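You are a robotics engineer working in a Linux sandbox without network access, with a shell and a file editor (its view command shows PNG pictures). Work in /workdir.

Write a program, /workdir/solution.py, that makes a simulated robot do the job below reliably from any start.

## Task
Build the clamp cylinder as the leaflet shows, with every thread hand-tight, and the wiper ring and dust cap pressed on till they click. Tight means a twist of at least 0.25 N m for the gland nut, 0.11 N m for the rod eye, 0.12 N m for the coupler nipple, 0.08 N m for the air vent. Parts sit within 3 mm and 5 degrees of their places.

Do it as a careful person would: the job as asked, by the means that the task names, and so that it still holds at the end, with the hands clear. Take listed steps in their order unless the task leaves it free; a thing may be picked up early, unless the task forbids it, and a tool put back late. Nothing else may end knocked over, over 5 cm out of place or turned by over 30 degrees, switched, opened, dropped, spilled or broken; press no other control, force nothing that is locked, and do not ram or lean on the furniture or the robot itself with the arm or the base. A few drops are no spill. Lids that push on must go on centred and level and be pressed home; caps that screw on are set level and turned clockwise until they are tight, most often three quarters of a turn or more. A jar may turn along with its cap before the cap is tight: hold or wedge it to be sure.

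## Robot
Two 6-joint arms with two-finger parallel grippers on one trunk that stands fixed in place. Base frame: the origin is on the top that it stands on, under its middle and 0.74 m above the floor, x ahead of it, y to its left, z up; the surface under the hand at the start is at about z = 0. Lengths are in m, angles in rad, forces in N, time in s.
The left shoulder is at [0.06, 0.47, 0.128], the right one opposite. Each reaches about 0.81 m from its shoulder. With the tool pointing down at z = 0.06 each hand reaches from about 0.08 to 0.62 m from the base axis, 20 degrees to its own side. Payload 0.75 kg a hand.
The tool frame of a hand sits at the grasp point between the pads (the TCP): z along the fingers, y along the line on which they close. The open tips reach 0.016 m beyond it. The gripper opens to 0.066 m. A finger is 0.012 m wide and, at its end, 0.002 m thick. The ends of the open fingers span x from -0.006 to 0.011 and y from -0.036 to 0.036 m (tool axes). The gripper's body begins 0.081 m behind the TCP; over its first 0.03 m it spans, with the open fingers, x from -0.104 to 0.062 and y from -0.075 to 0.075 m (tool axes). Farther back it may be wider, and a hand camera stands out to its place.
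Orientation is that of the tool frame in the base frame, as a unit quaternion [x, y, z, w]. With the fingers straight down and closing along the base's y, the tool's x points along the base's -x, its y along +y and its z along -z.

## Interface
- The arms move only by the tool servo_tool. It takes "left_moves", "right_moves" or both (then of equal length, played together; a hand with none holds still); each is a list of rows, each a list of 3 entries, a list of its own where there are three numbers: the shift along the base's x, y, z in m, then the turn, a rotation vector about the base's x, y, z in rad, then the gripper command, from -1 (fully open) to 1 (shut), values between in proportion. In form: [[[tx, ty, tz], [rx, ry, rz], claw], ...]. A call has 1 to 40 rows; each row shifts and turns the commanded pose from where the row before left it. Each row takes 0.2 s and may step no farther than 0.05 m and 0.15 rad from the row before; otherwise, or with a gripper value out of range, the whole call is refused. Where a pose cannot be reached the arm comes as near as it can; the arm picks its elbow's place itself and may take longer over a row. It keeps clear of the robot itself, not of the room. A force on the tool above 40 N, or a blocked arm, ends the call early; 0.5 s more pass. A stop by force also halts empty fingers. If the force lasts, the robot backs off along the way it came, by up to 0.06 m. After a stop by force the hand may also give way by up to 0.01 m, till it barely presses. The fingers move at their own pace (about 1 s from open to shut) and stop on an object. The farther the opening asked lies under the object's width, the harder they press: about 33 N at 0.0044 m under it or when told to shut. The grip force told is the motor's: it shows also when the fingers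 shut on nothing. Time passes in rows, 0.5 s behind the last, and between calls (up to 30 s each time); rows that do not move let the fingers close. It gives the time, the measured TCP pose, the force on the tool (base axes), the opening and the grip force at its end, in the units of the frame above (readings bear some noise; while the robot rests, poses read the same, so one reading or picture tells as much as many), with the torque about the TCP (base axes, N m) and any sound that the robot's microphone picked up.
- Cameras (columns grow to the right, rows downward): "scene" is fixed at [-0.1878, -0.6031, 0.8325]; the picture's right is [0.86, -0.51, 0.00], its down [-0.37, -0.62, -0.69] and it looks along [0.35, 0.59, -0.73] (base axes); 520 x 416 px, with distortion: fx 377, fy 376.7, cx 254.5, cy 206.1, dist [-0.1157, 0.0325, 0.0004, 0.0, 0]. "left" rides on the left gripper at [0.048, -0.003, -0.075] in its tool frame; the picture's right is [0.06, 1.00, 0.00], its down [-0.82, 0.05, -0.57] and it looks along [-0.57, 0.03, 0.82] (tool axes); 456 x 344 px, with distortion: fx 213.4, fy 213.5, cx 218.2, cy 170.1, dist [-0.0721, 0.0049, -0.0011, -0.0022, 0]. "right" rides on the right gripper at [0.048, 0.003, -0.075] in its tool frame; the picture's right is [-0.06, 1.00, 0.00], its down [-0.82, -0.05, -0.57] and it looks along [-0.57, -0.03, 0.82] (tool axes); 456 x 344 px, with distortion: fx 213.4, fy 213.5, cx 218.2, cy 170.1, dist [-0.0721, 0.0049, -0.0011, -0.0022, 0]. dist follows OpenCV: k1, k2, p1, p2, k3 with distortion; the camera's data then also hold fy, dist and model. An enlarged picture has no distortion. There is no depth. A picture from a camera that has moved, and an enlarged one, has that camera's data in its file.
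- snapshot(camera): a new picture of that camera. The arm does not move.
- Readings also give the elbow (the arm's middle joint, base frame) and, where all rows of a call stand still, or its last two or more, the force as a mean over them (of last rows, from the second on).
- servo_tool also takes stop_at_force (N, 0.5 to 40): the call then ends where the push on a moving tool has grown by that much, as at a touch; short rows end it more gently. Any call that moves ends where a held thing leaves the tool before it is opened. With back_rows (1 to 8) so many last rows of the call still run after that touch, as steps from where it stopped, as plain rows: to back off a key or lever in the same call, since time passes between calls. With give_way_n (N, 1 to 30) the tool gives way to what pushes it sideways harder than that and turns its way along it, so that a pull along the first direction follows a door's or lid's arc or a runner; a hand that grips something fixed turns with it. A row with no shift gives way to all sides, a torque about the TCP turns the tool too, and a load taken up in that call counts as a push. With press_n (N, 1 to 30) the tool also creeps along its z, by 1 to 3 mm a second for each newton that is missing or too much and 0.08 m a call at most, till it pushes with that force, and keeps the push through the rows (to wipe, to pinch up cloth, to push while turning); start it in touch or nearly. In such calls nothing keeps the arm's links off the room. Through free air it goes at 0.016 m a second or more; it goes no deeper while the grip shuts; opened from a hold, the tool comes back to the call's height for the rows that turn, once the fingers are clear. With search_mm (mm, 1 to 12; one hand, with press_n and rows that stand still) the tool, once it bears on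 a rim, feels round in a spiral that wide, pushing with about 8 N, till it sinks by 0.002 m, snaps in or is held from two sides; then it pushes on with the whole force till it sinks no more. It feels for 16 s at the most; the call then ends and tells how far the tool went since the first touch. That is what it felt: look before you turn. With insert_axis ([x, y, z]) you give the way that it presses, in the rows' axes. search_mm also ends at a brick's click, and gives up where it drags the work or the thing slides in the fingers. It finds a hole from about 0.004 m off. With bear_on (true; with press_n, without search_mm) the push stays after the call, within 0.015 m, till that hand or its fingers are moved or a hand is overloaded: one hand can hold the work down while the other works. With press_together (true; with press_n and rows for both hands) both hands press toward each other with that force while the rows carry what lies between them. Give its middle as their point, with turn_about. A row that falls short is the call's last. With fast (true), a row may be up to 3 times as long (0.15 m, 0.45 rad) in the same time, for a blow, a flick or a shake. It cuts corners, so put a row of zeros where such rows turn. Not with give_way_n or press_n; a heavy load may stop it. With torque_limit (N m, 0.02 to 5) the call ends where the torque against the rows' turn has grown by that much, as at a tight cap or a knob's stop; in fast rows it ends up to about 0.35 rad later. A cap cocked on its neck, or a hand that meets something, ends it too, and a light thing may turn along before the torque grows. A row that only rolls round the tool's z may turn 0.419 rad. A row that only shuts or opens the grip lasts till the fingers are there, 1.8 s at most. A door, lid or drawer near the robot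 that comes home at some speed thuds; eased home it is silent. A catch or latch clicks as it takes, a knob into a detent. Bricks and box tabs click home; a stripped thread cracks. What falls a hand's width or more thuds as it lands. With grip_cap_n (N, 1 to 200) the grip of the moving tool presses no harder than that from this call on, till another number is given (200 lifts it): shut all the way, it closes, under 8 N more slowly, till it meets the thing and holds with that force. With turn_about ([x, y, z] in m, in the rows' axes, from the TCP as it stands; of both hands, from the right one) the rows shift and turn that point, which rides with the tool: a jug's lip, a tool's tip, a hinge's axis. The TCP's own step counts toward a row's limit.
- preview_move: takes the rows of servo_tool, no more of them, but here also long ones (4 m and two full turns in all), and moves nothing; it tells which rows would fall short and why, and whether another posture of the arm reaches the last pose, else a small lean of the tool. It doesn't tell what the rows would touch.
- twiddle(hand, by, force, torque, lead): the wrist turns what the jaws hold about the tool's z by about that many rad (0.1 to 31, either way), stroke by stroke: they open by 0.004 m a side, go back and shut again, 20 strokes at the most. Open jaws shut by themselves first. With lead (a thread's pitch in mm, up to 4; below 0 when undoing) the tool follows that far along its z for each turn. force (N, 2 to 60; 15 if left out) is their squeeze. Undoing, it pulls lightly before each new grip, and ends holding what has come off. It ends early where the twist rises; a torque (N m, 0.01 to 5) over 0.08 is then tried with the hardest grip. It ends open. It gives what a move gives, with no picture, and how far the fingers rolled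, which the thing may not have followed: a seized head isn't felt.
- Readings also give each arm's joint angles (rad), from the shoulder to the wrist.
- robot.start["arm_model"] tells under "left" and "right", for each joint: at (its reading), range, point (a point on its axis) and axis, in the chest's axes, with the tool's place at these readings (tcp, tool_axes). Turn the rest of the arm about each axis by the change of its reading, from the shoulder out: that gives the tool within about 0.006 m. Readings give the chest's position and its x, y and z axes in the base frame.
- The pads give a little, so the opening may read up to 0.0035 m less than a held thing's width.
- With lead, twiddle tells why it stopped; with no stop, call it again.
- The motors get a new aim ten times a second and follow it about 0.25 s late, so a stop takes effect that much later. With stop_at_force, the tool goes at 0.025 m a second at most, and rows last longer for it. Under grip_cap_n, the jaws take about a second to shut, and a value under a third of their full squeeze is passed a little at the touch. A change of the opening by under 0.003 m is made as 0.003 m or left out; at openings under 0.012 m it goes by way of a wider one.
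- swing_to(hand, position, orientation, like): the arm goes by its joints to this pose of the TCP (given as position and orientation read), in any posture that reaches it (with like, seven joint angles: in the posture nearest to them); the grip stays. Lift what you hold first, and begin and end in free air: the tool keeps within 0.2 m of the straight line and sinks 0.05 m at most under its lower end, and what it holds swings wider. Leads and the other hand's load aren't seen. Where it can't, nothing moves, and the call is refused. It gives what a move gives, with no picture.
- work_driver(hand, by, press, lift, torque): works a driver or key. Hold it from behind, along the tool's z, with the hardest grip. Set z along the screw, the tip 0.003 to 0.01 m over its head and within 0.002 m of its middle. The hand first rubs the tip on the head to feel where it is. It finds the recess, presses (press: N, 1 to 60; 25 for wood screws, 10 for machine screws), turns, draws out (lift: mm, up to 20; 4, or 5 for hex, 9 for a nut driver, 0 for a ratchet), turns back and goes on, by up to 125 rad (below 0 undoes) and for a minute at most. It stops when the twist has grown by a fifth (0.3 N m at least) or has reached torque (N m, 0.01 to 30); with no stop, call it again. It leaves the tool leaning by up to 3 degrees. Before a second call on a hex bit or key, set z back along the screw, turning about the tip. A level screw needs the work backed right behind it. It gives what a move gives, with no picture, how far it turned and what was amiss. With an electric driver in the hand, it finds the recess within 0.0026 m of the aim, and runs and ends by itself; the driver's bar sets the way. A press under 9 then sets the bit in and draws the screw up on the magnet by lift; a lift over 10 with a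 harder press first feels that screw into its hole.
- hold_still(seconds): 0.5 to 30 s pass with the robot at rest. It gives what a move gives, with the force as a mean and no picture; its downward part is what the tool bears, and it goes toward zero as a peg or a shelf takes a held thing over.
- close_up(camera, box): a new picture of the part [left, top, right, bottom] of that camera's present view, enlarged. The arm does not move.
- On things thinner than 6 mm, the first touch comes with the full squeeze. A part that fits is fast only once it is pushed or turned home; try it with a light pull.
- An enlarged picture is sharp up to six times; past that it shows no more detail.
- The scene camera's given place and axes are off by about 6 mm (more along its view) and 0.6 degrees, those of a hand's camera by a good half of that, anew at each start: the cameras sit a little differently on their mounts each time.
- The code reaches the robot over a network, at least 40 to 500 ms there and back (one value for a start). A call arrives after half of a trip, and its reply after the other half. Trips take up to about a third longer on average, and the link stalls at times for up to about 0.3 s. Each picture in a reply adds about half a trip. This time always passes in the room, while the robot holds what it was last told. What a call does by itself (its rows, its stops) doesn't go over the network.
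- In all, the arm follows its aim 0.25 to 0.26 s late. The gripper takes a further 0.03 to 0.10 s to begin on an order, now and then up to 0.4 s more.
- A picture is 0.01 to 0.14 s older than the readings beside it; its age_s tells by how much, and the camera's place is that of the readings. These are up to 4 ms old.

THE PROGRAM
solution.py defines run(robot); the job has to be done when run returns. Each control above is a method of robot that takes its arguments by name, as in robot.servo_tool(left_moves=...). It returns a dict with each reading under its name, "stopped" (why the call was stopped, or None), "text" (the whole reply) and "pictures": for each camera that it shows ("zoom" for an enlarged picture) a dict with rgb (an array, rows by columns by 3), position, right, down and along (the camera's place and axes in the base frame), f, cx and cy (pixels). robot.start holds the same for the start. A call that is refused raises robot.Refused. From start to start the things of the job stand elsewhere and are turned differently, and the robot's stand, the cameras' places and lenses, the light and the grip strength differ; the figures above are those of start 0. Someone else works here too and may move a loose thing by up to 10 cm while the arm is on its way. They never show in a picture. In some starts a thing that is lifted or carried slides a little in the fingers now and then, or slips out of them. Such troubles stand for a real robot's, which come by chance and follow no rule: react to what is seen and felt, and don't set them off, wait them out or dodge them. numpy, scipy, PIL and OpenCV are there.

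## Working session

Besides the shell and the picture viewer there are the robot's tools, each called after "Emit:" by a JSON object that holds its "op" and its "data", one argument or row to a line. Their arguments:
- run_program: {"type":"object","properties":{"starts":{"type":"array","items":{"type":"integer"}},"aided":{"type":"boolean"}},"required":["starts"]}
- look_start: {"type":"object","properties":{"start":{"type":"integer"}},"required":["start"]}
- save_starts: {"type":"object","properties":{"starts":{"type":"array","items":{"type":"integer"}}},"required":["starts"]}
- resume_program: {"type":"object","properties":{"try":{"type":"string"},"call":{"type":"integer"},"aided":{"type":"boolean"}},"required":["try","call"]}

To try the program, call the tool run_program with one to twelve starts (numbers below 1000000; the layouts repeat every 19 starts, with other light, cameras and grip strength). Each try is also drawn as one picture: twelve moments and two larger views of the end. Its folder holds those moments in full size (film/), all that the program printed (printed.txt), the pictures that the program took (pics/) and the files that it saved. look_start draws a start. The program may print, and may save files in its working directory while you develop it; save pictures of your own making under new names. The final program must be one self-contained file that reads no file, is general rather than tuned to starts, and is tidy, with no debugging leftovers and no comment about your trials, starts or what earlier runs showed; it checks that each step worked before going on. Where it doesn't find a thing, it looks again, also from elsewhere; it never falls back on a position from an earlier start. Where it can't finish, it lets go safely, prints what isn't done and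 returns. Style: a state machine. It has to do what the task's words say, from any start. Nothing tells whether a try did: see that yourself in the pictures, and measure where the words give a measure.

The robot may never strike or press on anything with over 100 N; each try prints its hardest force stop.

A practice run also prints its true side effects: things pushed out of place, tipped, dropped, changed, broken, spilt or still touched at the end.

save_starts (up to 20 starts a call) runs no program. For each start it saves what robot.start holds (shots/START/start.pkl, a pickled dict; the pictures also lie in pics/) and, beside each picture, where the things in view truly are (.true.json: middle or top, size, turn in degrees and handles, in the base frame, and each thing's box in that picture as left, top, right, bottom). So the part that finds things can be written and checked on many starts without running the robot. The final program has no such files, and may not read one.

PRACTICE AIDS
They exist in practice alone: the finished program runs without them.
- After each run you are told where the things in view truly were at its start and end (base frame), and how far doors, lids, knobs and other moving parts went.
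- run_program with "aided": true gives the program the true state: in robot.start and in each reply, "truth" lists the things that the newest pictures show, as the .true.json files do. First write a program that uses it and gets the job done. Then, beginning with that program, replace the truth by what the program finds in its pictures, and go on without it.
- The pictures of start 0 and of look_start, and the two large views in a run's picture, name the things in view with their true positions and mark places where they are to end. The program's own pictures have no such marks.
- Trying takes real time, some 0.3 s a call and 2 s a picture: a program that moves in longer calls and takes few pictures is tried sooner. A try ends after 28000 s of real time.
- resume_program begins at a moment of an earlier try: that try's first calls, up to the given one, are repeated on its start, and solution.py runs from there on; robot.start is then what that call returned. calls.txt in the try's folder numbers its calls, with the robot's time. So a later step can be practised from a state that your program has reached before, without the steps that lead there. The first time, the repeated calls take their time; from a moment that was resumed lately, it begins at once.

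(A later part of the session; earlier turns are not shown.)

View /workdir/runs/003_start1/film.png

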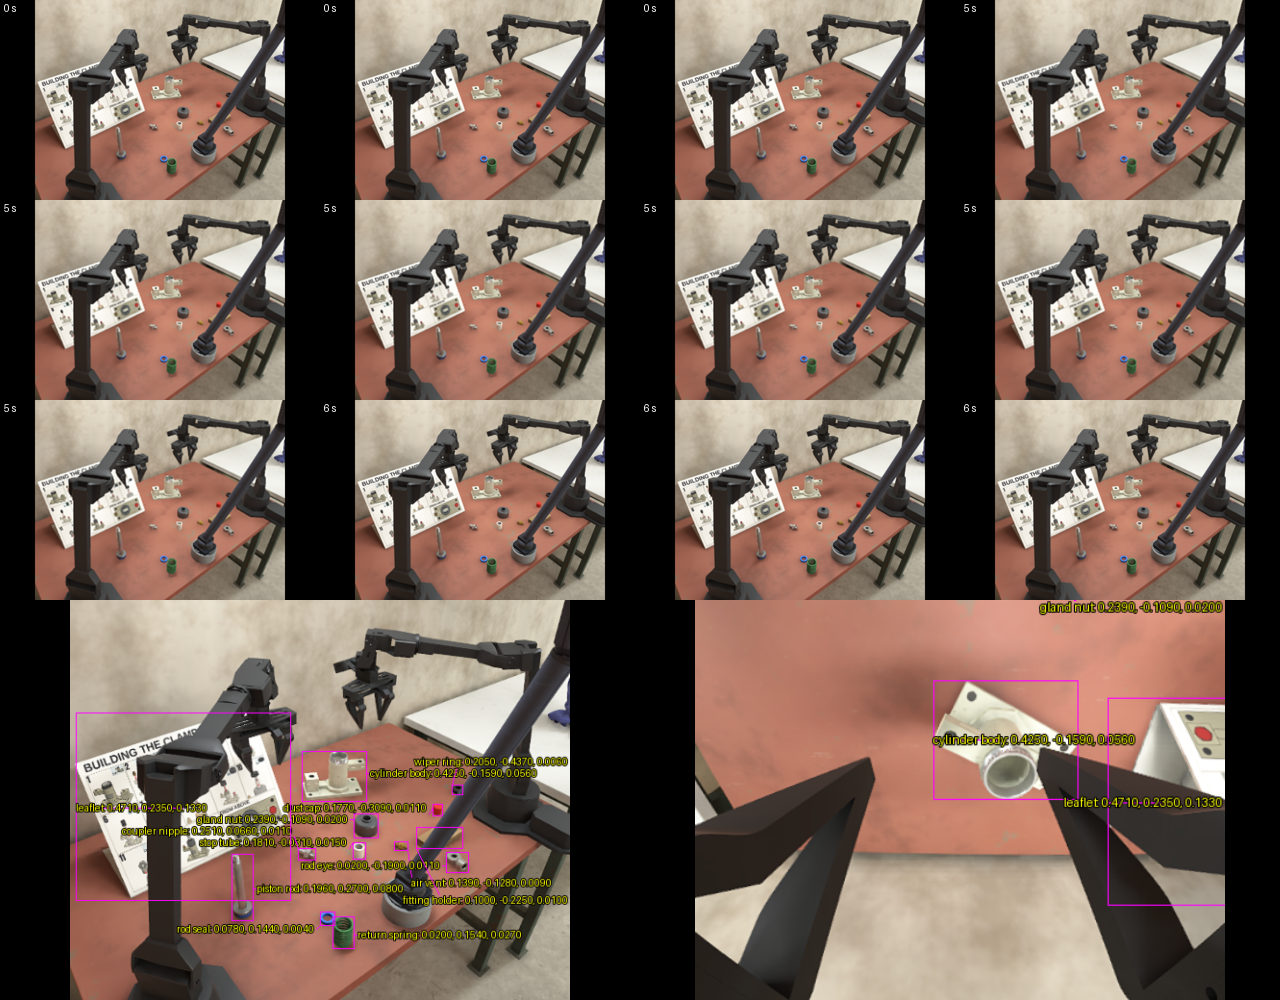

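```bash
cd /workdir; cat > mont.py <<'E'
import sys,cv2,numpy as np
def mont(files,out,cols=3,rot=False,scale=1.0,label=True):
    ims=[]
    for f in files:
        im=cv2.imread(f) if isinstance(f,str) else f
        if rot: im=im[::-1,::-1].copy()
        if scale!=1: im=cv2.resize(im,None,fx=scale,fy=scale,interpolation=cv2.INTER_AREA if scale<1 else cv2.INTER_CUBIC)
        if label and isinstance(f,str): cv2.putText(im,f.split('/')[-1][:-4],(3,14),0,0.5,(0,255,255),1)
        ims.append(im)
    h=max(i.shape[0] for i in ims);w=max(i.shape[1] for i in ims)
    rows=(len(ims)+cols-1)//cols
    M=np.zeros((rows*h,cols*w,3),np.uint8)
    for k,i in enumerate(ims): M[k//cols*h:k//cols*h+i.shape[0],k%cols*w:k%cols*w+i.shape[1]]=i
    cv2.imwrite(out,M)
if __name__=='__main__':
    import argparse
    a=argparse.ArgumentParser();a.add_argument('f',nargs='+');a.add_argument('-o',default='/tmp/m.png');a.add_argument('-c',type=int,default=3);a.add_argument('-r',action='store_true');a.add_argument('-s',type=float,default=1)
    a=a.parse_args();mont(a.f,a.o,a.c,a.r,a.s)
E
python3 mont.py runs/003_start1/pics/00[2-7]_zoom.png -r -o /tmp/a.png; python3 mont.py runs/003_start1/pics/00[189]_zoom.png runs/003_start1/pics/01[01]_zoom.png -o /tmp/b.png
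```

```text
(no output)
```

View /tmp/a.png

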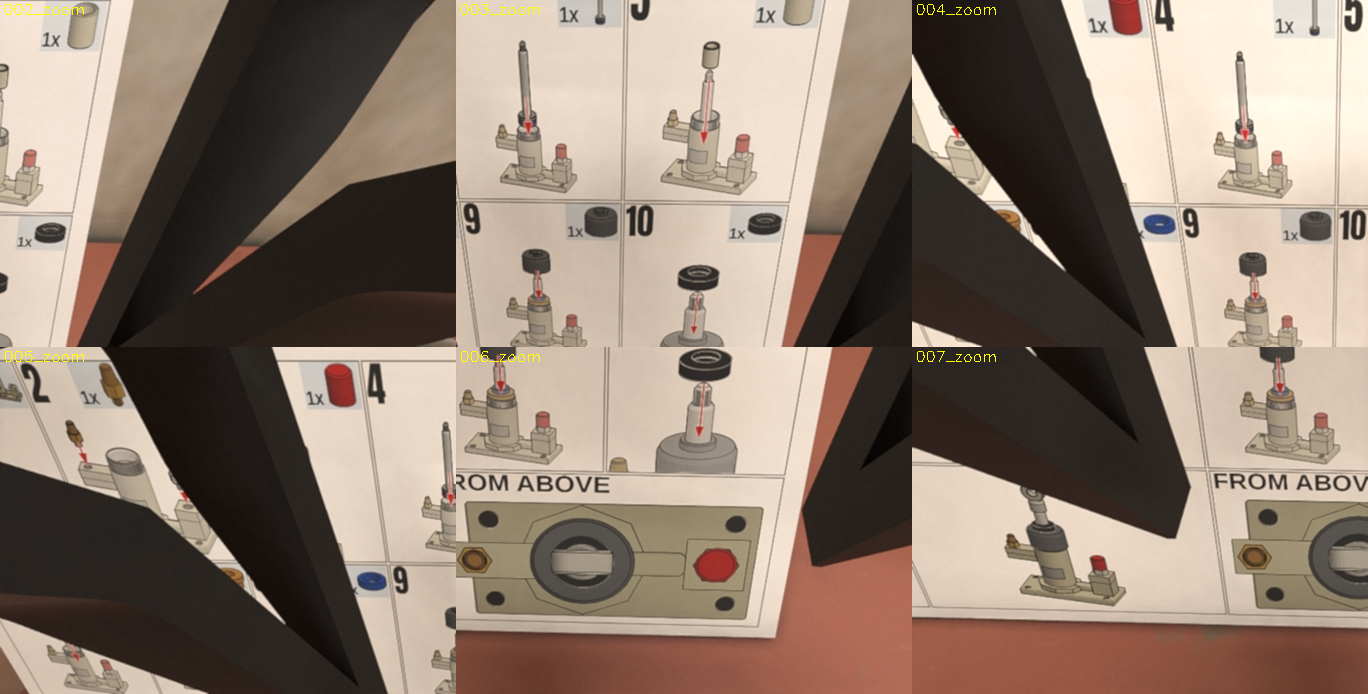

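View /tmp/b.png

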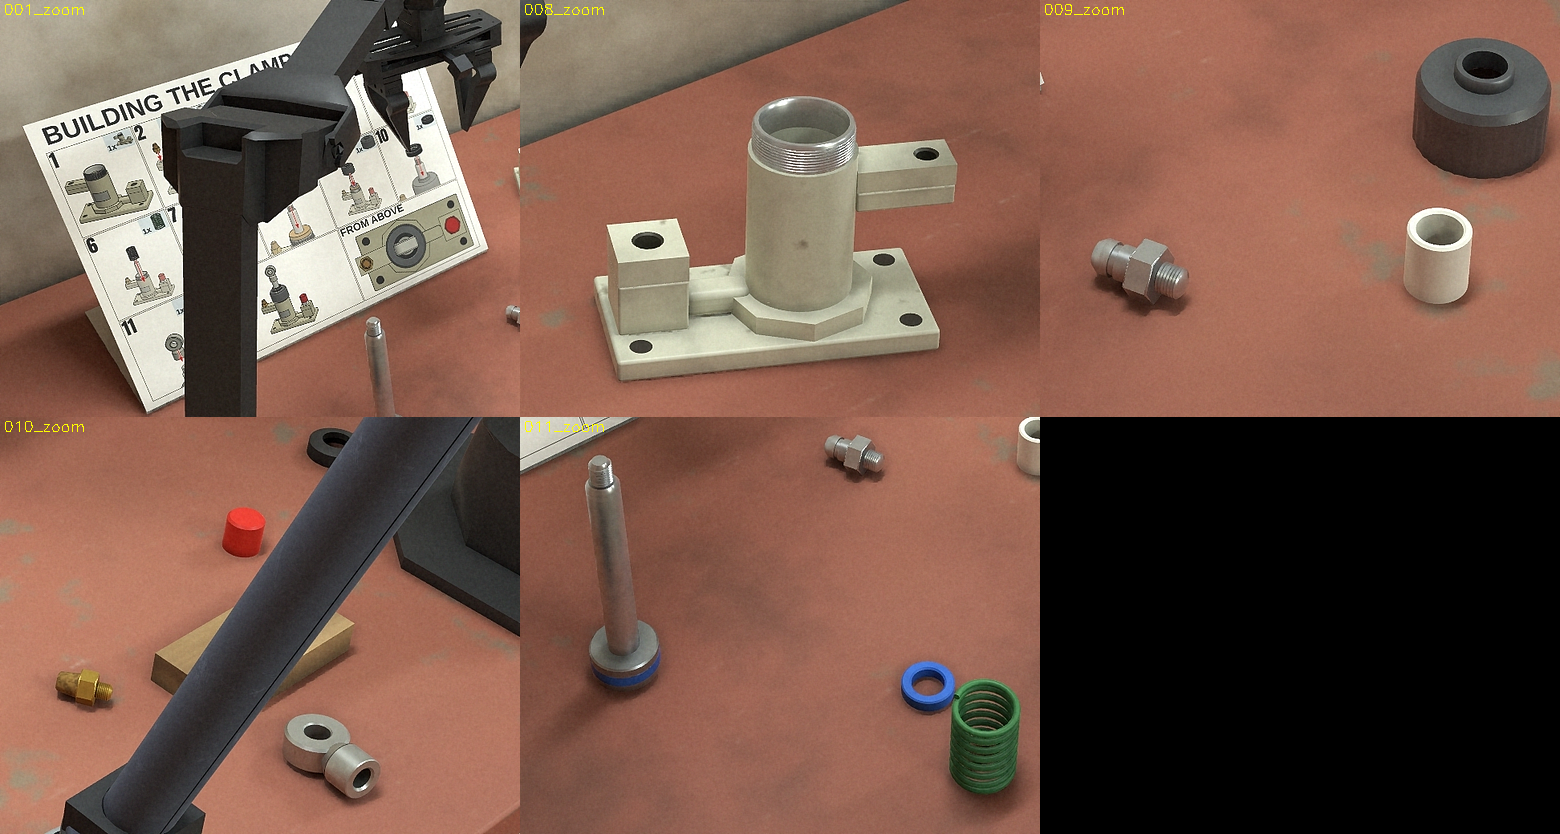

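```bash
cd /workdir; cat > solution.py <<'E'
import numpy as np
def run(robot):
    for b in ([140,110,270,220],[140,190,270,300],[140,240,290,344],[60,200,190,320]):
        r=robot.close_up(camera="left",box=b)
    r=robot.servo_tool(left_moves=[[[0,-0.02,0],[0,0,0],-1]]*4)
    print(r['text'])
    for b in ([140,110,270,220],[140,190,270,300],[140,240,290,344]):
        r=robot.close_up(camera="left",box=b)
    r=robot.close_up(camera="scene",box=[240,270,310,330])
    r=robot.close_up(camera="scene",box=[190,130,270,240])
    r=robot.close_up(camera="scene",box=[340,270,410,340])
    r=robot.close_up(camera="scene",box=[250,200,330,250])
    r=robot.close_up(camera="right",box=[185,10,265,85])
    r=robot.close_up(camera="right",box=[0,45,80,105])
E
```

```text
(no output)
```

Emit:
{"op": "run_program", "data": {
  "starts": [0]
}}

```text
start 0: the program ran to its end; ended at 4 s after 14 calls; force stops 0; side effects: none; picture: runs/004_start0/film.png
truly, at the start (base frame, m): cylinder body middle [0.146, 0.085, 0.056], turned 169.0 degrees; piston rod middle [0.275, 0.22, 0.08], turned 23.0 degrees; stop tube middle [0.133, 0.175, 0.015], turned 11.0 degrees; return spring middle [0.21, 0.484, 0.027], turned 54.0 degrees; guide bush middle [0.249, 0.354, 0.011], turned -60.0 degrees; coupler nipple middle [0.317, -0.318, 0.011], turned 7.0 degrees; air vent middle [0.004, -0.335, 0.009], turned -106.0 degrees; dust cap middle [0.288, -0.42, 0.011], turned 97.0 degrees; gland nut middle [0.314, -0.064, 0.02], turned 106.0 degrees; wiper ring middle [0.204, -0.043, 0.006], turned 122.0 degrees; rod eye middle [0.039, -0.128, 0.011], turned -89.0 degrees; leaflet middle [0.489, 0.137, 0.133], turned -97.0 degrees; fitting holder middle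 [0.1, -0.225, 0.01], turned -90.0 degrees
truly, at the end (base frame, m): cylinder body middle [0.146, 0.085, 0.056], turned 169.0 degrees; piston rod middle [0.275, 0.22, 0.08], turned 23.0 degrees; stop tube middle [0.133, 0.175, 0.015], turned 11.0 degrees; return spring middle [0.21, 0.484, 0.027], turned 54.0 degrees; guide bush middle [0.249, 0.354, 0.011], turned -60.0 degrees; coupler nipple middle [0.317, -0.318, 0.011], turned 7.0 degrees; air vent middle [0.004, -0.335, 0.009], turned -106.0 degrees; dust cap middle [0.288, -0.42, 0.011], turned 97.0 degrees; gland nut middle [0.314, -0.064, 0.02], turned 106.0 degrees; wiper ring middle [0.204, -0.043, 0.006], turned 122.0 degrees; rod eye middle [0.039, -0.128, 0.011], turned -89.0 degrees; leaflet middle [0.489, 0.137, 0.133], turned -97.0 degrees; fitting holder middle [0.1, -0.225, 0.01], turned -90.0 degrees
time: 2.1
left_position: [0.3206, 0.1915, 0.257]
left_orientation: [0.001, 1.0, 0.007, -0.009]
left_ft_force: [-2.6, 5.7, -2.7]
left_ft_torque: [-0.05, -0.04, -0.04]
left_finger_gap: 0.066
left_grip_force: 0.1
left_joint angles: [0.817, 0.096, 0.0, 1.356, 0.003, 1.712, 0.813]
left_elbow: [0.12, 0.4061, 0.4209]
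right_position: [0.3427, -0.0749, 0.2301]
right_orientation: [-0.004, 1.0, -0.01, -0.008]
right_ft_force: [-1.6, -3.0, -2.8]
right_ft_torque: [0.0, -0.04, -0.01]
right_finger_gap: 0.066
right_grip_force: 0.1
right_joint angles: [0.949, 0.513, 0.0, 0.824, 0.002, 1.831, 0.939]
right_elbow: [0.176, -0.308, 0.3598]
left joints allow a turn about the tool's z of: [3.84, -2.094]
chest position: [0.0, -0.0, 0.128]
chest axes: [[1.0, 0.0, 0.0], [0.0, 1.0, 0.0], [0.0, 0.0, 1.0]]
```

```bash
cd /workdir; ls runs/004_start0/pics | grep png; python3 mont.py runs/004_start0/pics/00[1-4]_zoom.png runs/004_start0/pics/00[6-8]_zoom.png -r -o /tmp/a.png; python3 mont.py runs/004_start0/pics/009_zoom.png runs/004_start0/pics/01?_zoom.png -o /tmp/b.png
```

```text
000_left.png
000_right.png
000_scene.png
001_zoom.png
002_zoom.png
003_zoom.png
004_zoom.png
006_zoom.png
007_zoom.png
008_zoom.png
009_zoom.png
010_zoom.png
011_zoom.png
012_zoom.png
013_zoom.png
014_zoom.png
```

View /tmp/a.png

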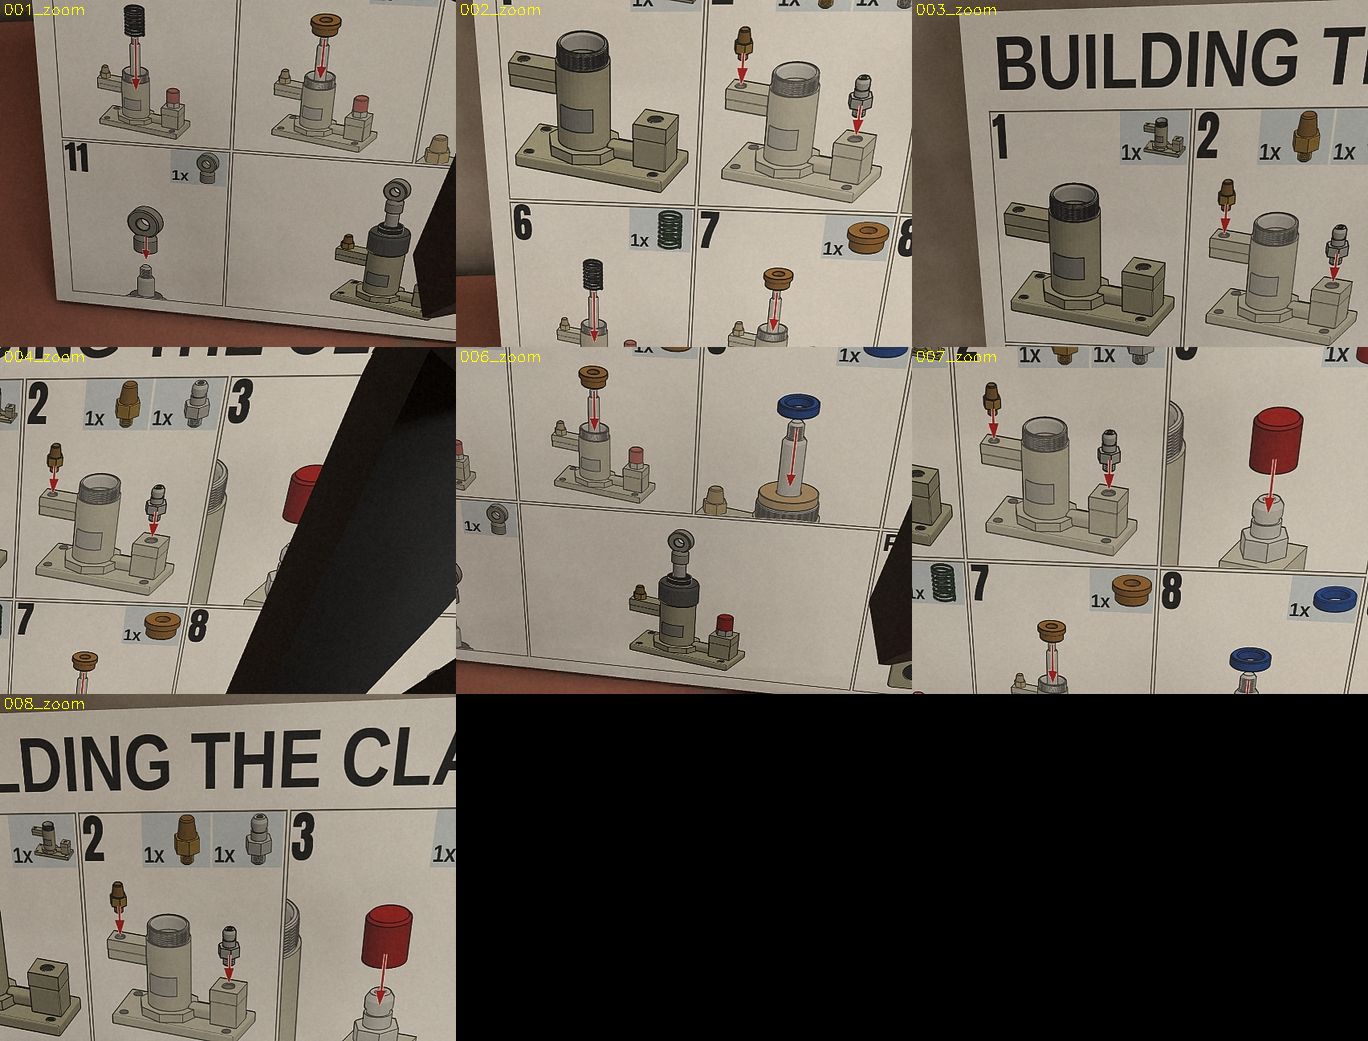

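View /tmp/b.png

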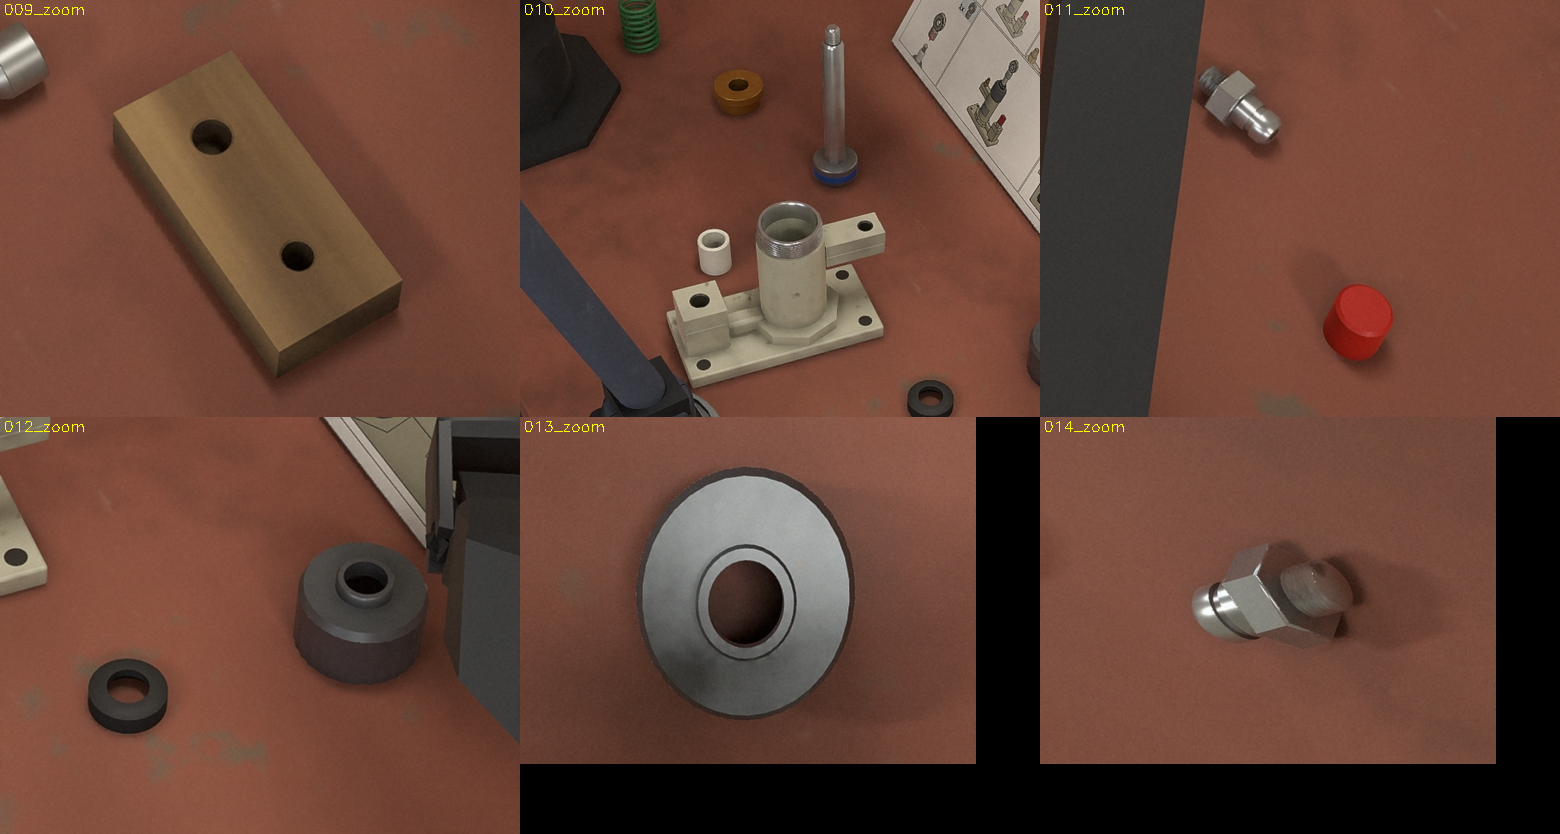

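```bash
cd /workdir; python3 mont.py $(for i in 2 3 4 5 6 8 9 11 13 15 17 18; do echo shots/$i/pics/000_scene.png; done) -c 4 -s 0.85 -o /tmp/a.png
```

```text
(no output)
```

View /tmp/a.png

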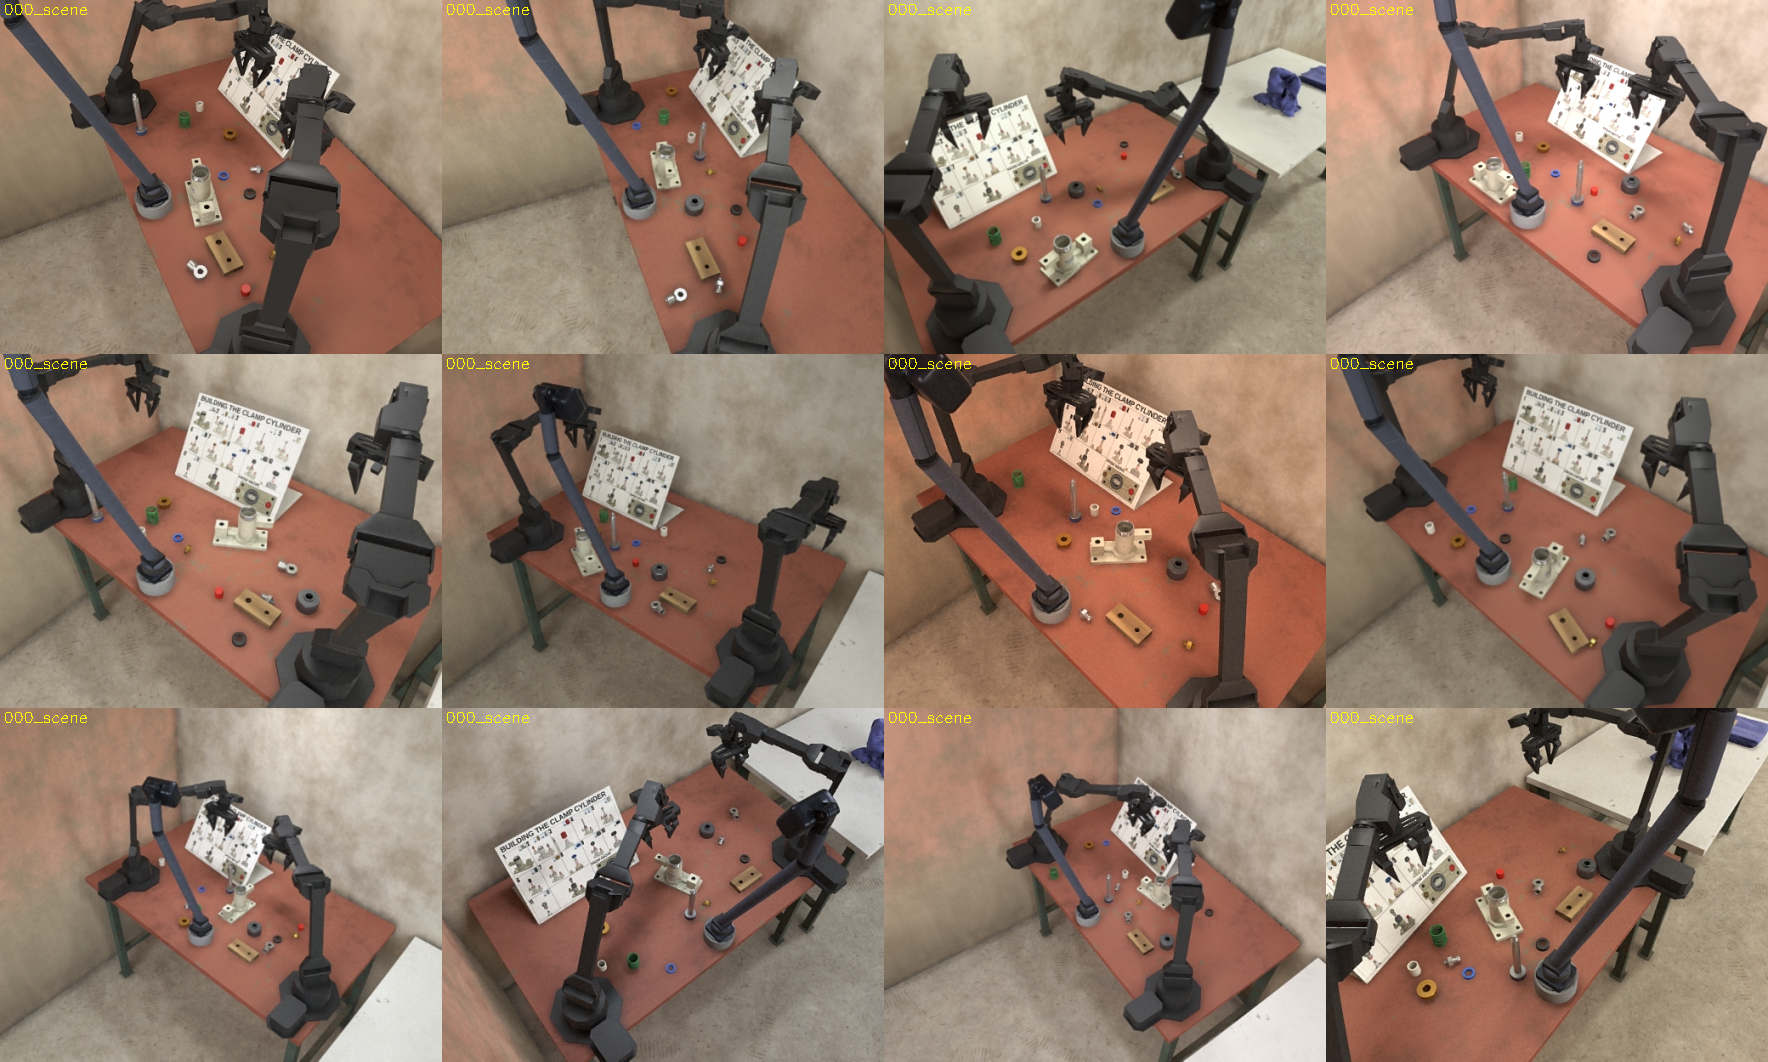

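```bash
cd /workdir; cat > solution.py <<'E'
import numpy as np, time, os
from scipy.spatial.transform import Rotation as Rot
np.set_printoptions(precision=2,suppress=True,linewidth=200)
def run(robot):
    print(os.getcwd(), os.path.exists('/workdir/mont.py'), os.cpu_count())
    s=robot.start
    p0=np.array(s['right_position']); R0=Rot.from_quat(s['right_orientation'])
    print(repr(s['right_position']),repr(s['right_joint angles']))
    cum=np.zeros(3)
    def mv(d,n=1,rot=(0,0,0),still=0,**k):
        nonlocal cum
        t=time.time()
        r=robot.servo_tool(right_moves=[[list(np.array(d)/n),list(np.array(rot)/n),-1]]*n+[[[0,0,0],[0,0,0],-1]]*still,**k)
        cum=cum+np.array(d)
        p=np.array(r['right_position']); R=Rot.from_quat(r['right_orientation'])
        print('cmd',np.array(d)*1e3,'cum',cum*1e3,'got',(p-p0)*1e3,'err',(p-p0-cum)*1e3,'rot',np.degrees((R*R0.inv()).as_rotvec()),'F',np.array(r['right_ft_force']),'t',r['time'],'real %.2f'%(time.time()-t),list(r.get('pictures',{})))
        return r
    r=mv([0,0,0]); print(r['text']); print(r.keys()); print(r['right_position'],r['right_joint angles'])
    mv([0,0,0])
    mv([-0.1,-0.15,-0.05],6)
    mv([0,0,0]);mv([0,0,0]);mv([0,0,0],still=5)
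    for ax in range(3):
        for sg in (1,-1):
            for i in range(5):
                d=np.zeros(3);d[ax]=0.001*sg;mv(d)
    for ax in range(3):
        for sg in (1,-1,-1,1):
            d=np.zeros(3);d[ax]=0.02*sg;mv(d,2)
    mv([0,0,0],4,rot=(0,0,0.4))
    mv([0,0,0],4,rot=(0,0.4,0))
    mv([0,0,0],1,rot=(0,0.01,0))
    mv([0,0,0],1,rot=(0,-0.01,0))
    mv([0,0,0],1,rot=(0,-0.01,0))
    r=robot.preview_move(right_moves=[[[0.4,0,0],[0,0,0],-1]]);print(r)
    r=robot.hold_still(seconds=1);print(r)
E
```

```text
(no output)
```

Emit:
{"op": "run_program", "data": {
  "starts": [0]
}}

```text
start 0: the program ran to its end; ended at 51 s after 55 calls; force stops 0; side effects: none; picture: runs/005_start0/film.png
truly, at the start (base frame, m): cylinder body middle [0.146, 0.085, 0.056], turned 169.0 degrees; piston rod middle [0.275, 0.22, 0.08], turned 23.0 degrees; stop tube middle [0.133, 0.175, 0.015], turned 11.0 degrees; return spring middle [0.21, 0.484, 0.027], turned 54.0 degrees; guide bush middle [0.249, 0.354, 0.011], turned -60.0 degrees; coupler nipple middle [0.317, -0.318, 0.011], turned 7.0 degrees; air vent middle [0.004, -0.335, 0.009], turned -106.0 degrees; dust cap middle [0.288, -0.42, 0.011], turned 97.0 degrees; gland nut middle [0.314, -0.064, 0.02], turned 106.0 degrees; wiper ring middle [0.204, -0.043, 0.006], turned 122.0 degrees; rod eye middle [0.039, -0.128, 0.011], turned -89.0 degrees; leaflet middle [0.489, 0.137, 0.133], turned -97.0 degrees; fitting holder middle [0.1, -0.225, 0.01], turned -90.0 degrees
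truly, at the end (base frame, m): cylinder body middle [0.146, 0.085, 0.056], turned 169.0 degrees; piston rod middle [0.275, 0.22, 0.08], turned 23.0 degrees; stop tube middle [0.133, 0.175, 0.015], turned 11.0 degrees; return spring middle [0.21, 0.484, 0.027], turned 54.0 degrees; guide bush middle [0.249, 0.354, 0.011], turned -60.0 degrees; air vent middle [0.004, -0.335, 0.009], turned -106.0 degrees; dust cap middle [0.288, -0.42, 0.011], turned 97.0 degrees; gland nut middle [0.314, -0.064, 0.02], turned 106.0 degrees; wiper ring middle [0.204, -0.043, 0.006], turned 122.0 degrees; rod eye middle [0.039, -0.128, 0.011], turned -89.0 degrees; fitting holder middle [0.1, -0.225, 0.01], turned -90.0 degrees; leaflet middle [0.489, 0.137, 0.133], turned -97.0 degrees
[-4.6 -2.7  5.5] rot [ 5.03 23.16 22.39] F [-3.4 -3.8 -2.2] t 47.7 real 0.37 []
cmd [0. 0. 0.] cum [-100. -150.  -50.] got [-104.1 -152.8  -44.7] err [-4.1 -2.8  5.3] rot [ 5.03 23.05 22.4 ] F [-4.  -2.3 -1.4] t 48.5 real 0.38 []
cmd [0. 0. 0.] cum [-100. -150.  -50.] got [-103.3 -152.8  -45.1] err [-3.3 -2.8  4.9] rot [ 4.92 22.82 22.41] F [-2.1 -3.2 -2. ] t 49.3 real 0.52 []
{'stopped': None, 'text': 'right hand would fall short: row 1 (row 1: joint 5 at its end (1 is at the shoulder); short by 0.168 m and 0.0 rad; no clear posture reaches the last pose from here)', 'right hand would fall short': 'row 1 (row 1: joint 5 at its end (1 is at the shoulder); short by 0.168 m and 0.0 rad; no clear posture reaches the last pose from here)', 'pictures': {}}
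{'stopped': None, 'text': 'time: 51.0\nleft_position: [0.3209, 0.2686, 0.2593]\nleft_orientation: [0.001, 1.0, 0.004, -0.008]\nleft_ft_force: [-0.5, 0.4, -0.1]\nleft_mean force: [-0.08, 0.13, -0.16]\nleft_ft_torque: [-0.08, -0.02, -0.01]\nleft_finger_gap: 0.066\nleft_grip_force: 0.1\nleft_joint angles: [0.654, -0.082, 0.0, 1.564, 0.003, 1.681, 0.653]\nleft_elbow: [0.087, 0.4491, 0.432]\nright_position: [0.2395, -0.2277, 0.185]\nright_orientation: [-0.199, 0.958, 0.032, -0.202]\nright_ft_force: [-3.4, -3.1, -2.1]\nright_mean force: [-2.88, -2.31, -1.7]\nright_ft_torque: [0.0, 0.09, -0.02]\nright_finger_gap: 0.066\nright_grip_force: 0.1\nright_joint angles: [0.759, 0.012, 0.0, 1.756, 0.267, 1.688, 0.337]\nright_elbow: [0.1059, -0.426, 0.4269]\nchest position: [0.0, -0.0, 0.128]\nchest axes: [[1.0, 0.0, 0.0], [0.0, 1.0, 0.0], [0.0, 0.0, 1.0]]', 'time': 51.0, 'left_position': [0.3209, 0.2686, 0.2593], 'left_orientation': [0.001, 1.0, 0.004, -0.008], 'left_ft_force': [-0.5, 0.4, -0.1], 'left_mean force': [-0.08, 0.13, -0.16], 'left_ft_torque': [-0.08, -0.02, -0.01], 'left_finger_gap': 0.066, 'left_grip_force': 0.1, 'left_joint angles': [0.654, -0.082, 0.0, 1.564, 0.003, 1.681, 0.653], 'left_elbow': [0.087, 0.4491, 0.432], 'right_position': [0.2395, -0.2277, 0.185], 'right_orientation': [-0.199, 0.958, 0.032, -0.202], 'right_ft_force': [-3.4, -3.1, -2.1], 'right_mean force': [-2.88, -2.31, -1.7], 'right_ft_torque': [0.0, 0.09, -0.02], 'right_finger_gap': 0.066, 'right_grip_force': 0.1, 'right_joint angles': [0.759, 0.012, 0.0, 1.756, 0.267, 1.688, 0.337], 'right_elbow': [0.1059, -0.426, 0.4269], 'chest position': [0.0, -0.0, 0.128], 'chest axes': [[1.0, 0.0, 0.0], [0.0, 1.0, 0.0], [0.0, 0.0, 1.0]], 'pictures': {}}
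```

```bash
cd /workdir; head -c 9000 runs/005_start0/printed.txt | grep -v '^left\|^right\|^chest' | cut -c1-170
```

```text
/workdir/runs/005_start0 True 2
[0.3428, -0.0749, 0.2301] [0.949, 0.513, 0.0, 0.824, 0.002, 1.831, 0.939]
cmd [0. 0. 0.] cum [0. 0. 0.] got [-0.1  0.   0. ] err [-0.1  0.   0. ] rot [0. 0. 0.] F [-2.3 -2.3 -2.2] t 0.8 real 0.38 []
time: 0.8
dict_keys(['stopped', 'text', 'time', 'left_position', 'left_orientation', 'left_ft_force', 'left_mean force', 'left_ft_torque', 'left_finger_gap', 'left_grip_force', 'le
[0.3427, -0.0749, 0.2301] [0.949, 0.513, 0.0, 0.824, 0.002, 1.831, 0.939]
cmd [0. 0. 0.] cum [0. 0. 0.] got [-0.1  0.   0. ] err [-0.1  0.   0. ] rot [0. 0. 0.] F [-2.2 -2.5 -2.2] t 1.6 real 0.37 []
cmd [-100. -150.  -50.] cum [-100. -150.  -50.] got [ -98.8 -147.9  -43.3] err [1.2 2.1 6.7] rot [ 0.23 -0.11  0.11] F [1.8 4.7 1.7] t 3.4 real 0.91 []
cmd [0. 0. 0.] cum [-100. -150.  -50.] got [ -99.4 -148.6  -43.8] err [0.6 1.4 6.2] rot [ 0.23 -0.11  0.11] F [3.7 4.5 2.4] t 4.2 real 0.39 []
cmd [0. 0. 0.] cum [-100. -150.  -50.] got [ -99.4 -148.6  -43.8] err [0.6 1.4 6.2] rot [ 0.23 -0.11  0.11] F [2.1 5.3 1.8] t 5.1 real 0.40 []
cmd [0. 0. 0.] cum [-100. -150.  -50.] got [ -99.4 -148.6  -43.8] err [0.6 1.4 6.2] rot [ 0.23 -0.11  0.11] F [3.6 5.4 2.1] t 6.9 real 0.97 []
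cmd [1. 0. 0.] cum [ -99. -150.  -50.] got [ -99.4 -148.6  -43.8] err [-0.4  1.4  6.2] rot [ 0.23 -0.11  0.11] F [4.  5.1 1.4] t 7.7 real 0.39 []
cmd [1. 0. 0.] cum [ -98. -150.  -50.] got [ -98.6 -149.1  -44. ] err [-0.6  0.9  6. ] rot [ 0.23 -0.11  0.11] F [2.9 3.2 0.8] t 8.5 real 0.38 []
cmd [1. 0. 0.] cum [ -97. -150.  -50.] got [ -98.1 -149.2  -44.2] err [-1.1  0.8  5.8] rot [ 0.35 -0.23  0.11] F [1.3 3.8 2.4] t 9.3 real 0.38 []
cmd [1. 0. 0.] cum [ -96. -150.  -50.] got [ -97.3 -149.7  -44.6] err [-1.3  0.3  5.4] rot [ 0.35 -0.23  0.11] F [1.5 3.1 1.2] t 10.2 real 0.40 []
cmd [1. 0. 0.] cum [ -95. -150.  -50.] got [ -96.1 -150.5  -44.5] err [-1.1 -0.5  5.5] rot [ 0.35 -0.23  0.11] F [0.7 1.8 0.8] t 11.0 real 0.61 []
cmd [-1.  0.  0.] cum [ -96. -150.  -50.] got [ -96.  -150.6  -44.5] err [ 0.  -0.6  5.5] rot [ 0.35 -0.23  0.11] F [2.4 3.  1.4] t 11.8 real 0.38 []
cmd [-1.  0.  0.] cum [ -97. -150.  -50.] got [ -96.3 -150.9  -44.6] err [ 0.7 -0.9  5.4] rot [ 0.35 -0.11  0.11] F [4.2 4.3 1.1] t 12.7 real 0.38 []
cmd [-1.  0.  0.] cum [ -98. -150.  -50.] got [ -96.8 -151.3  -44.5] err [ 1.2 -1.3  5.5] rot [ 0.23 -0.11  0.11] F [4.4 4.6 2. ] t 13.5 real 0.39 []
cmd [-1.  0.  0.] cum [ -99. -150.  -50.] got [ -98.3 -151.8  -45.6] err [ 0.7 -1.8  4.4] rot [ 0.23 -0.11  0.11] F [2.8 3.7 1.9] t 14.3 real 0.38 []
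cmd [-1.  0.  0.] cum [-100. -150.  -50.] got [ -98.3 -151.8  -45.6] err [ 1.7 -1.8  4.4] rot [ 0.23 -0.11  0.11] F [4.4 4.6 1.9] t 15.1 real 0.37 []
cmd [0. 1. 0.] cum [-100. -149.  -50.] got [ -99.3 -151.3  -45.5] err [ 0.7 -2.3  4.5] rot [ 0.23 -0.11  0.11] F [2.3 1.9 0.4] t 15.9 real 0.38 []
cmd [0. 1. 0.] cum [-100. -148.  -50.] got [ -99.3 -151.1  -45.5] err [ 0.7 -3.1  4.5] rot [ 0.23 -0.11  0.11] F [3.6 2.3 1.7] t 16.8 real 0.57 []
cmd [0. 1. 0.] cum [-100. -147.  -50.] got [-100.  -150.3  -45.7] err [ 0.  -3.3  4.3] rot [ 0.23 -0.11  0.11] F [1.7 1.5 1.3] t 17.6 real 0.37 []
cmd [0. 1. 0.] cum [-100. -146.  -50.] got [-100.2 -150.2  -45.7] err [-0.2 -4.2  4.3] rot [ 0.23 -0.11  0.11] F [-0.5 -0.6 -0.1] t 18.4 real 0.37 []
cmd [0. 1. 0.] cum [-100. -145.  -50.] got [-100.4 -150.   -45.7] err [-0.4 -5.   4.3] rot [ 0.23 -0.11  0.11] F [-1.3 -3.3 -1. ] t 19.2 real 0.36 []
cmd [ 0. -1.  0.] cum [-100. -146.  -50.] got [-100.7 -149.8  -45.7] err [-0.7 -3.8  4.3] rot [ 0.23 -0.11  0.11] F [ 0.  -1.1 -0.9] t 20.0 real 0.39 []
cmd [ 0. -1.  0.] cum [-100. -147.  -50.] got [-100.6 -149.8  -45.7] err [-0.6 -2.8  4.3] rot [ 0.23 -0.11  0.11] F [ 0.7  1.3 -0.4] t 20.9 real 0.38 []
cmd [ 0. -1.  0.] cum [-100. -148.  -50.] got [-100.6 -149.8  -45.7] err [-0.6 -1.8  4.3] rot [ 0.23 -0.11  0.11] F [1.6 2.7 1.1] t 21.7 real 0.39 []
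cmd [ 0. -1.  0.] cum [-100. -149.  -50.] got [-100.7 -149.8  -45.7] err [-0.7 -0.8  4.3] rot [ 0.23 -0.11  0.11] F [1.6 2.7 0.8] t 22.5 real 0.54 []
cmd [ 0. -1.  0.] cum [-100. -150.  -50.] got [-100.6 -149.8  -45.7] err [-0.6  0.2  4.3] rot [ 0.23 -0.11  0.11] F [2.2 4.  1.2] t 23.3 real 0.38 []
cmd [0. 0. 1.] cum [-100. -150.  -49.] got [-100.7 -149.8  -45.7] err [-0.7  0.2  3.3] rot [ 0.23 -0.11  0.11] F [1.6 3.3 0.8] t 24.2 real 0.38 []
cmd [0. 0. 1.] cum [-100. -150.  -48.] got [-101.3 -150.4  -45.5] err [-1.3 -0.4  2.5] rot [0. 0. 0.] F [ 1.2  2.8 -1.4] t 25.0 real 0.37 []
cmd [0. 0. 1.] cum [-100. -150.  -47.] got [-101.7 -150.9  -45.5] err [-1.7 -0.9  1.5] rot [-0.12  0.11 -0.  ] F [ 0.5  1.8 -0.7] t 25.8 real 0.36 []
cmd [0. 0. 1.] cum [-100. -150.  -46.] got [-101.9 -151.6  -45.5] err [-1.9 -1.6  0.5] rot [-0.23  0.11  0.12] F [ 1.1  0.8 -1.9] t 26.7 real 0.35 []
cmd [0. 0. 1.] cum [-100. -150.  -45.] got [-102.6 -152.1  -44.8] err [-2.6 -2.1  0.2] rot [-0.34  0.23  0.  ] F [-0.3  1.  -3. ] t 27.5 real 0.36 []
cmd [ 0.  0. -1.] cum [-100. -150.  -46.] got [-102.3 -151.8  -44.8] err [-2.3 -1.8  1.2] rot [-0.23  0.23  0.11] F [ 0.4  0.9 -1.8] t 28.3 real 0.55 []
cmd [ 0.  0. -1.] cum [-100. -150.  -47.] got [-101.7 -151.5  -45.2] err [-1.7 -1.5  1.8] rot [-0.    0.11 -0.  ] F [ 0.8  1.4 -1. ] t 29.2 real 0.36 []
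cmd [ 0.  0. -1.] cum [-100. -150.  -48.] got [-101.7 -150.7  -44.9] err [-1.7 -0.7  3.1] rot [0. 0. 0.] F [1.  2.9 0.5] t 30.0 real 0.35 []
cmd [ 0.  0. -1.] cum [-100. -150.  -49.] got [-101.6 -150.7  -44.9] err [-1.6 -0.7  4.1] rot [0. 0. 0.] F [1.1 3.2 0.9] t 30.9 real 0.37 []
cmd [ 0.  0. -1.] cum [-100. -150.  -50.] got [-101.3 -150.2  -45. ] err [-1.3 -0.2  5. ] rot [ 0.23 -0.11  0.11] F [0.9 3.1 1. ] t 31.7 real 0.35 []
cmd [20.  0.  0.] cum [ -80. -150.  -50.] got [ -85.  -153.8  -46. ] err [-5.  -3.8  4. ] rot [0.12 0.   0.11] F [-2.9 -3.3 -2.8] t 32.7 real 0.46 []
cmd [-20.   0.   0.] cum [-100. -150.  -50.] got [ -99.4 -151.7  -45.7] err [ 0.6 -1.7  4.3] rot [ 0.23 -0.11  0.11] F [3.5 4.5 2. ] t 33.8 real 0.64 []
cmd [-20.   0.   0.] cum [-120. -150.  -50.] got [-119.6 -151.1  -45.7] err [ 0.4 -1.1  4.3] rot [ 0.23 -0.23  0.12] F [3.6 4.7 0.9] t 34.8 real 0.47 []
cmd [20.  0.  0.] cum [-100. -150.  -50.] got [-104.9 -153.9  -45.8] err [-4.9 -3.9  4.2] rot [ 0.23 -0.11 -0.  ] F [-3.2 -2.7 -1.8] t 35.8 real 0.47 []
cmd [ 0. 20.  0.] cum [-100. -130.  -50.] got [-101.1 -135.7  -46.4] err [-1.1 -5.7  3.6] rot [ 0.12 -0.11  0.  ] F [-1.6 -4.6 -3.4] t 36.8 real 0.46 []
cmd [  0. -20.   0.] cum [-100. -150.  -50.] got [-100.5 -148.6  -45.1] err [-0.5  1.4  4.9] rot [ 0.23 -0.11  0.11] F [2.3 4.7 0.6] t 37.9 real 0.48 []
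cmd [  0. -20.   0.] cum [-100. -170.  -50.] got [-100.4 -168.6  -44.7] err [-0.4  1.4  5.3] rot [ 0.34 -0.11 -0.  ] F [3.1 5.4 2.3] t 38.9 real 0.66 []
cmd [ 0. 20.  0.] cum [-100. -150.  -50.] got [-101.9 -155.9  -46.3] err [-1.9 -5.9  3.7] rot [ 0.11  0.   -0.  ] F [-2.7 -4.4 -2. ] t 39.9 real 0.48 []
cmd [ 0.  0. 20.] cum [-100. -150.  -30.] got [-101.6 -154.6  -29.4] err [-1.6 -4.6  0.6] rot [-0.11  0.23  0.11] F [-0.2 -1.6 -4.4] t 40.9 real 0.47 []
cmd [  0.   0. -20.] cum [-100. -150.  -50.] got [ -99.7 -152.   -39.3] err [ 0.3 -2.  10.7] rot [ 0.8  -0.57 -0.  ] F [ 1.5 -0.2  2.2] t 42.0 real 0.47 []
cmd [  0.   0. -20.] cum [-100. -150.  -70.] got [ -99.8 -151.8  -60.3] err [ 0.2 -1.8  9.7] rot [ 0.92 -0.57 -0.  ] F [1.7 1.4 2.6] t 43.0 real 0.47 []
cmd [ 0.  0. 20.] cum [-100. -150.  -50.] got [-101.3 -154.3  -50.2] err [-1.3 -4.3 -0.2] rot [-0.23  0.34  0.11] F [ 0.1 -1.8 -3.6] t 44.0 real 0.69 []
cmd [0. 0. 0.] cum [-100. -150.  -50.] got [-101.5 -153.6  -48.7] err [-1.5 -3.6  1.3] rot [ 0.27  0.7  22.49] F [ 0.6  2.1 -0.8] t 45.4 real 0.64 []
cmd [0. 0. 0.] cum [-100. -150.  -50.] got [-103.6 -152.9  -45. ] err [-3.6 -2.9  5. ] rot [ 4.92 22.57 22.39] F [-4.4 -3.9 -2.2] t 46.8 real 0.65 []
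cmd [0. 0. 0.] cum [-100. -150.  -50.] got [-104.6 -152.7  -4
```

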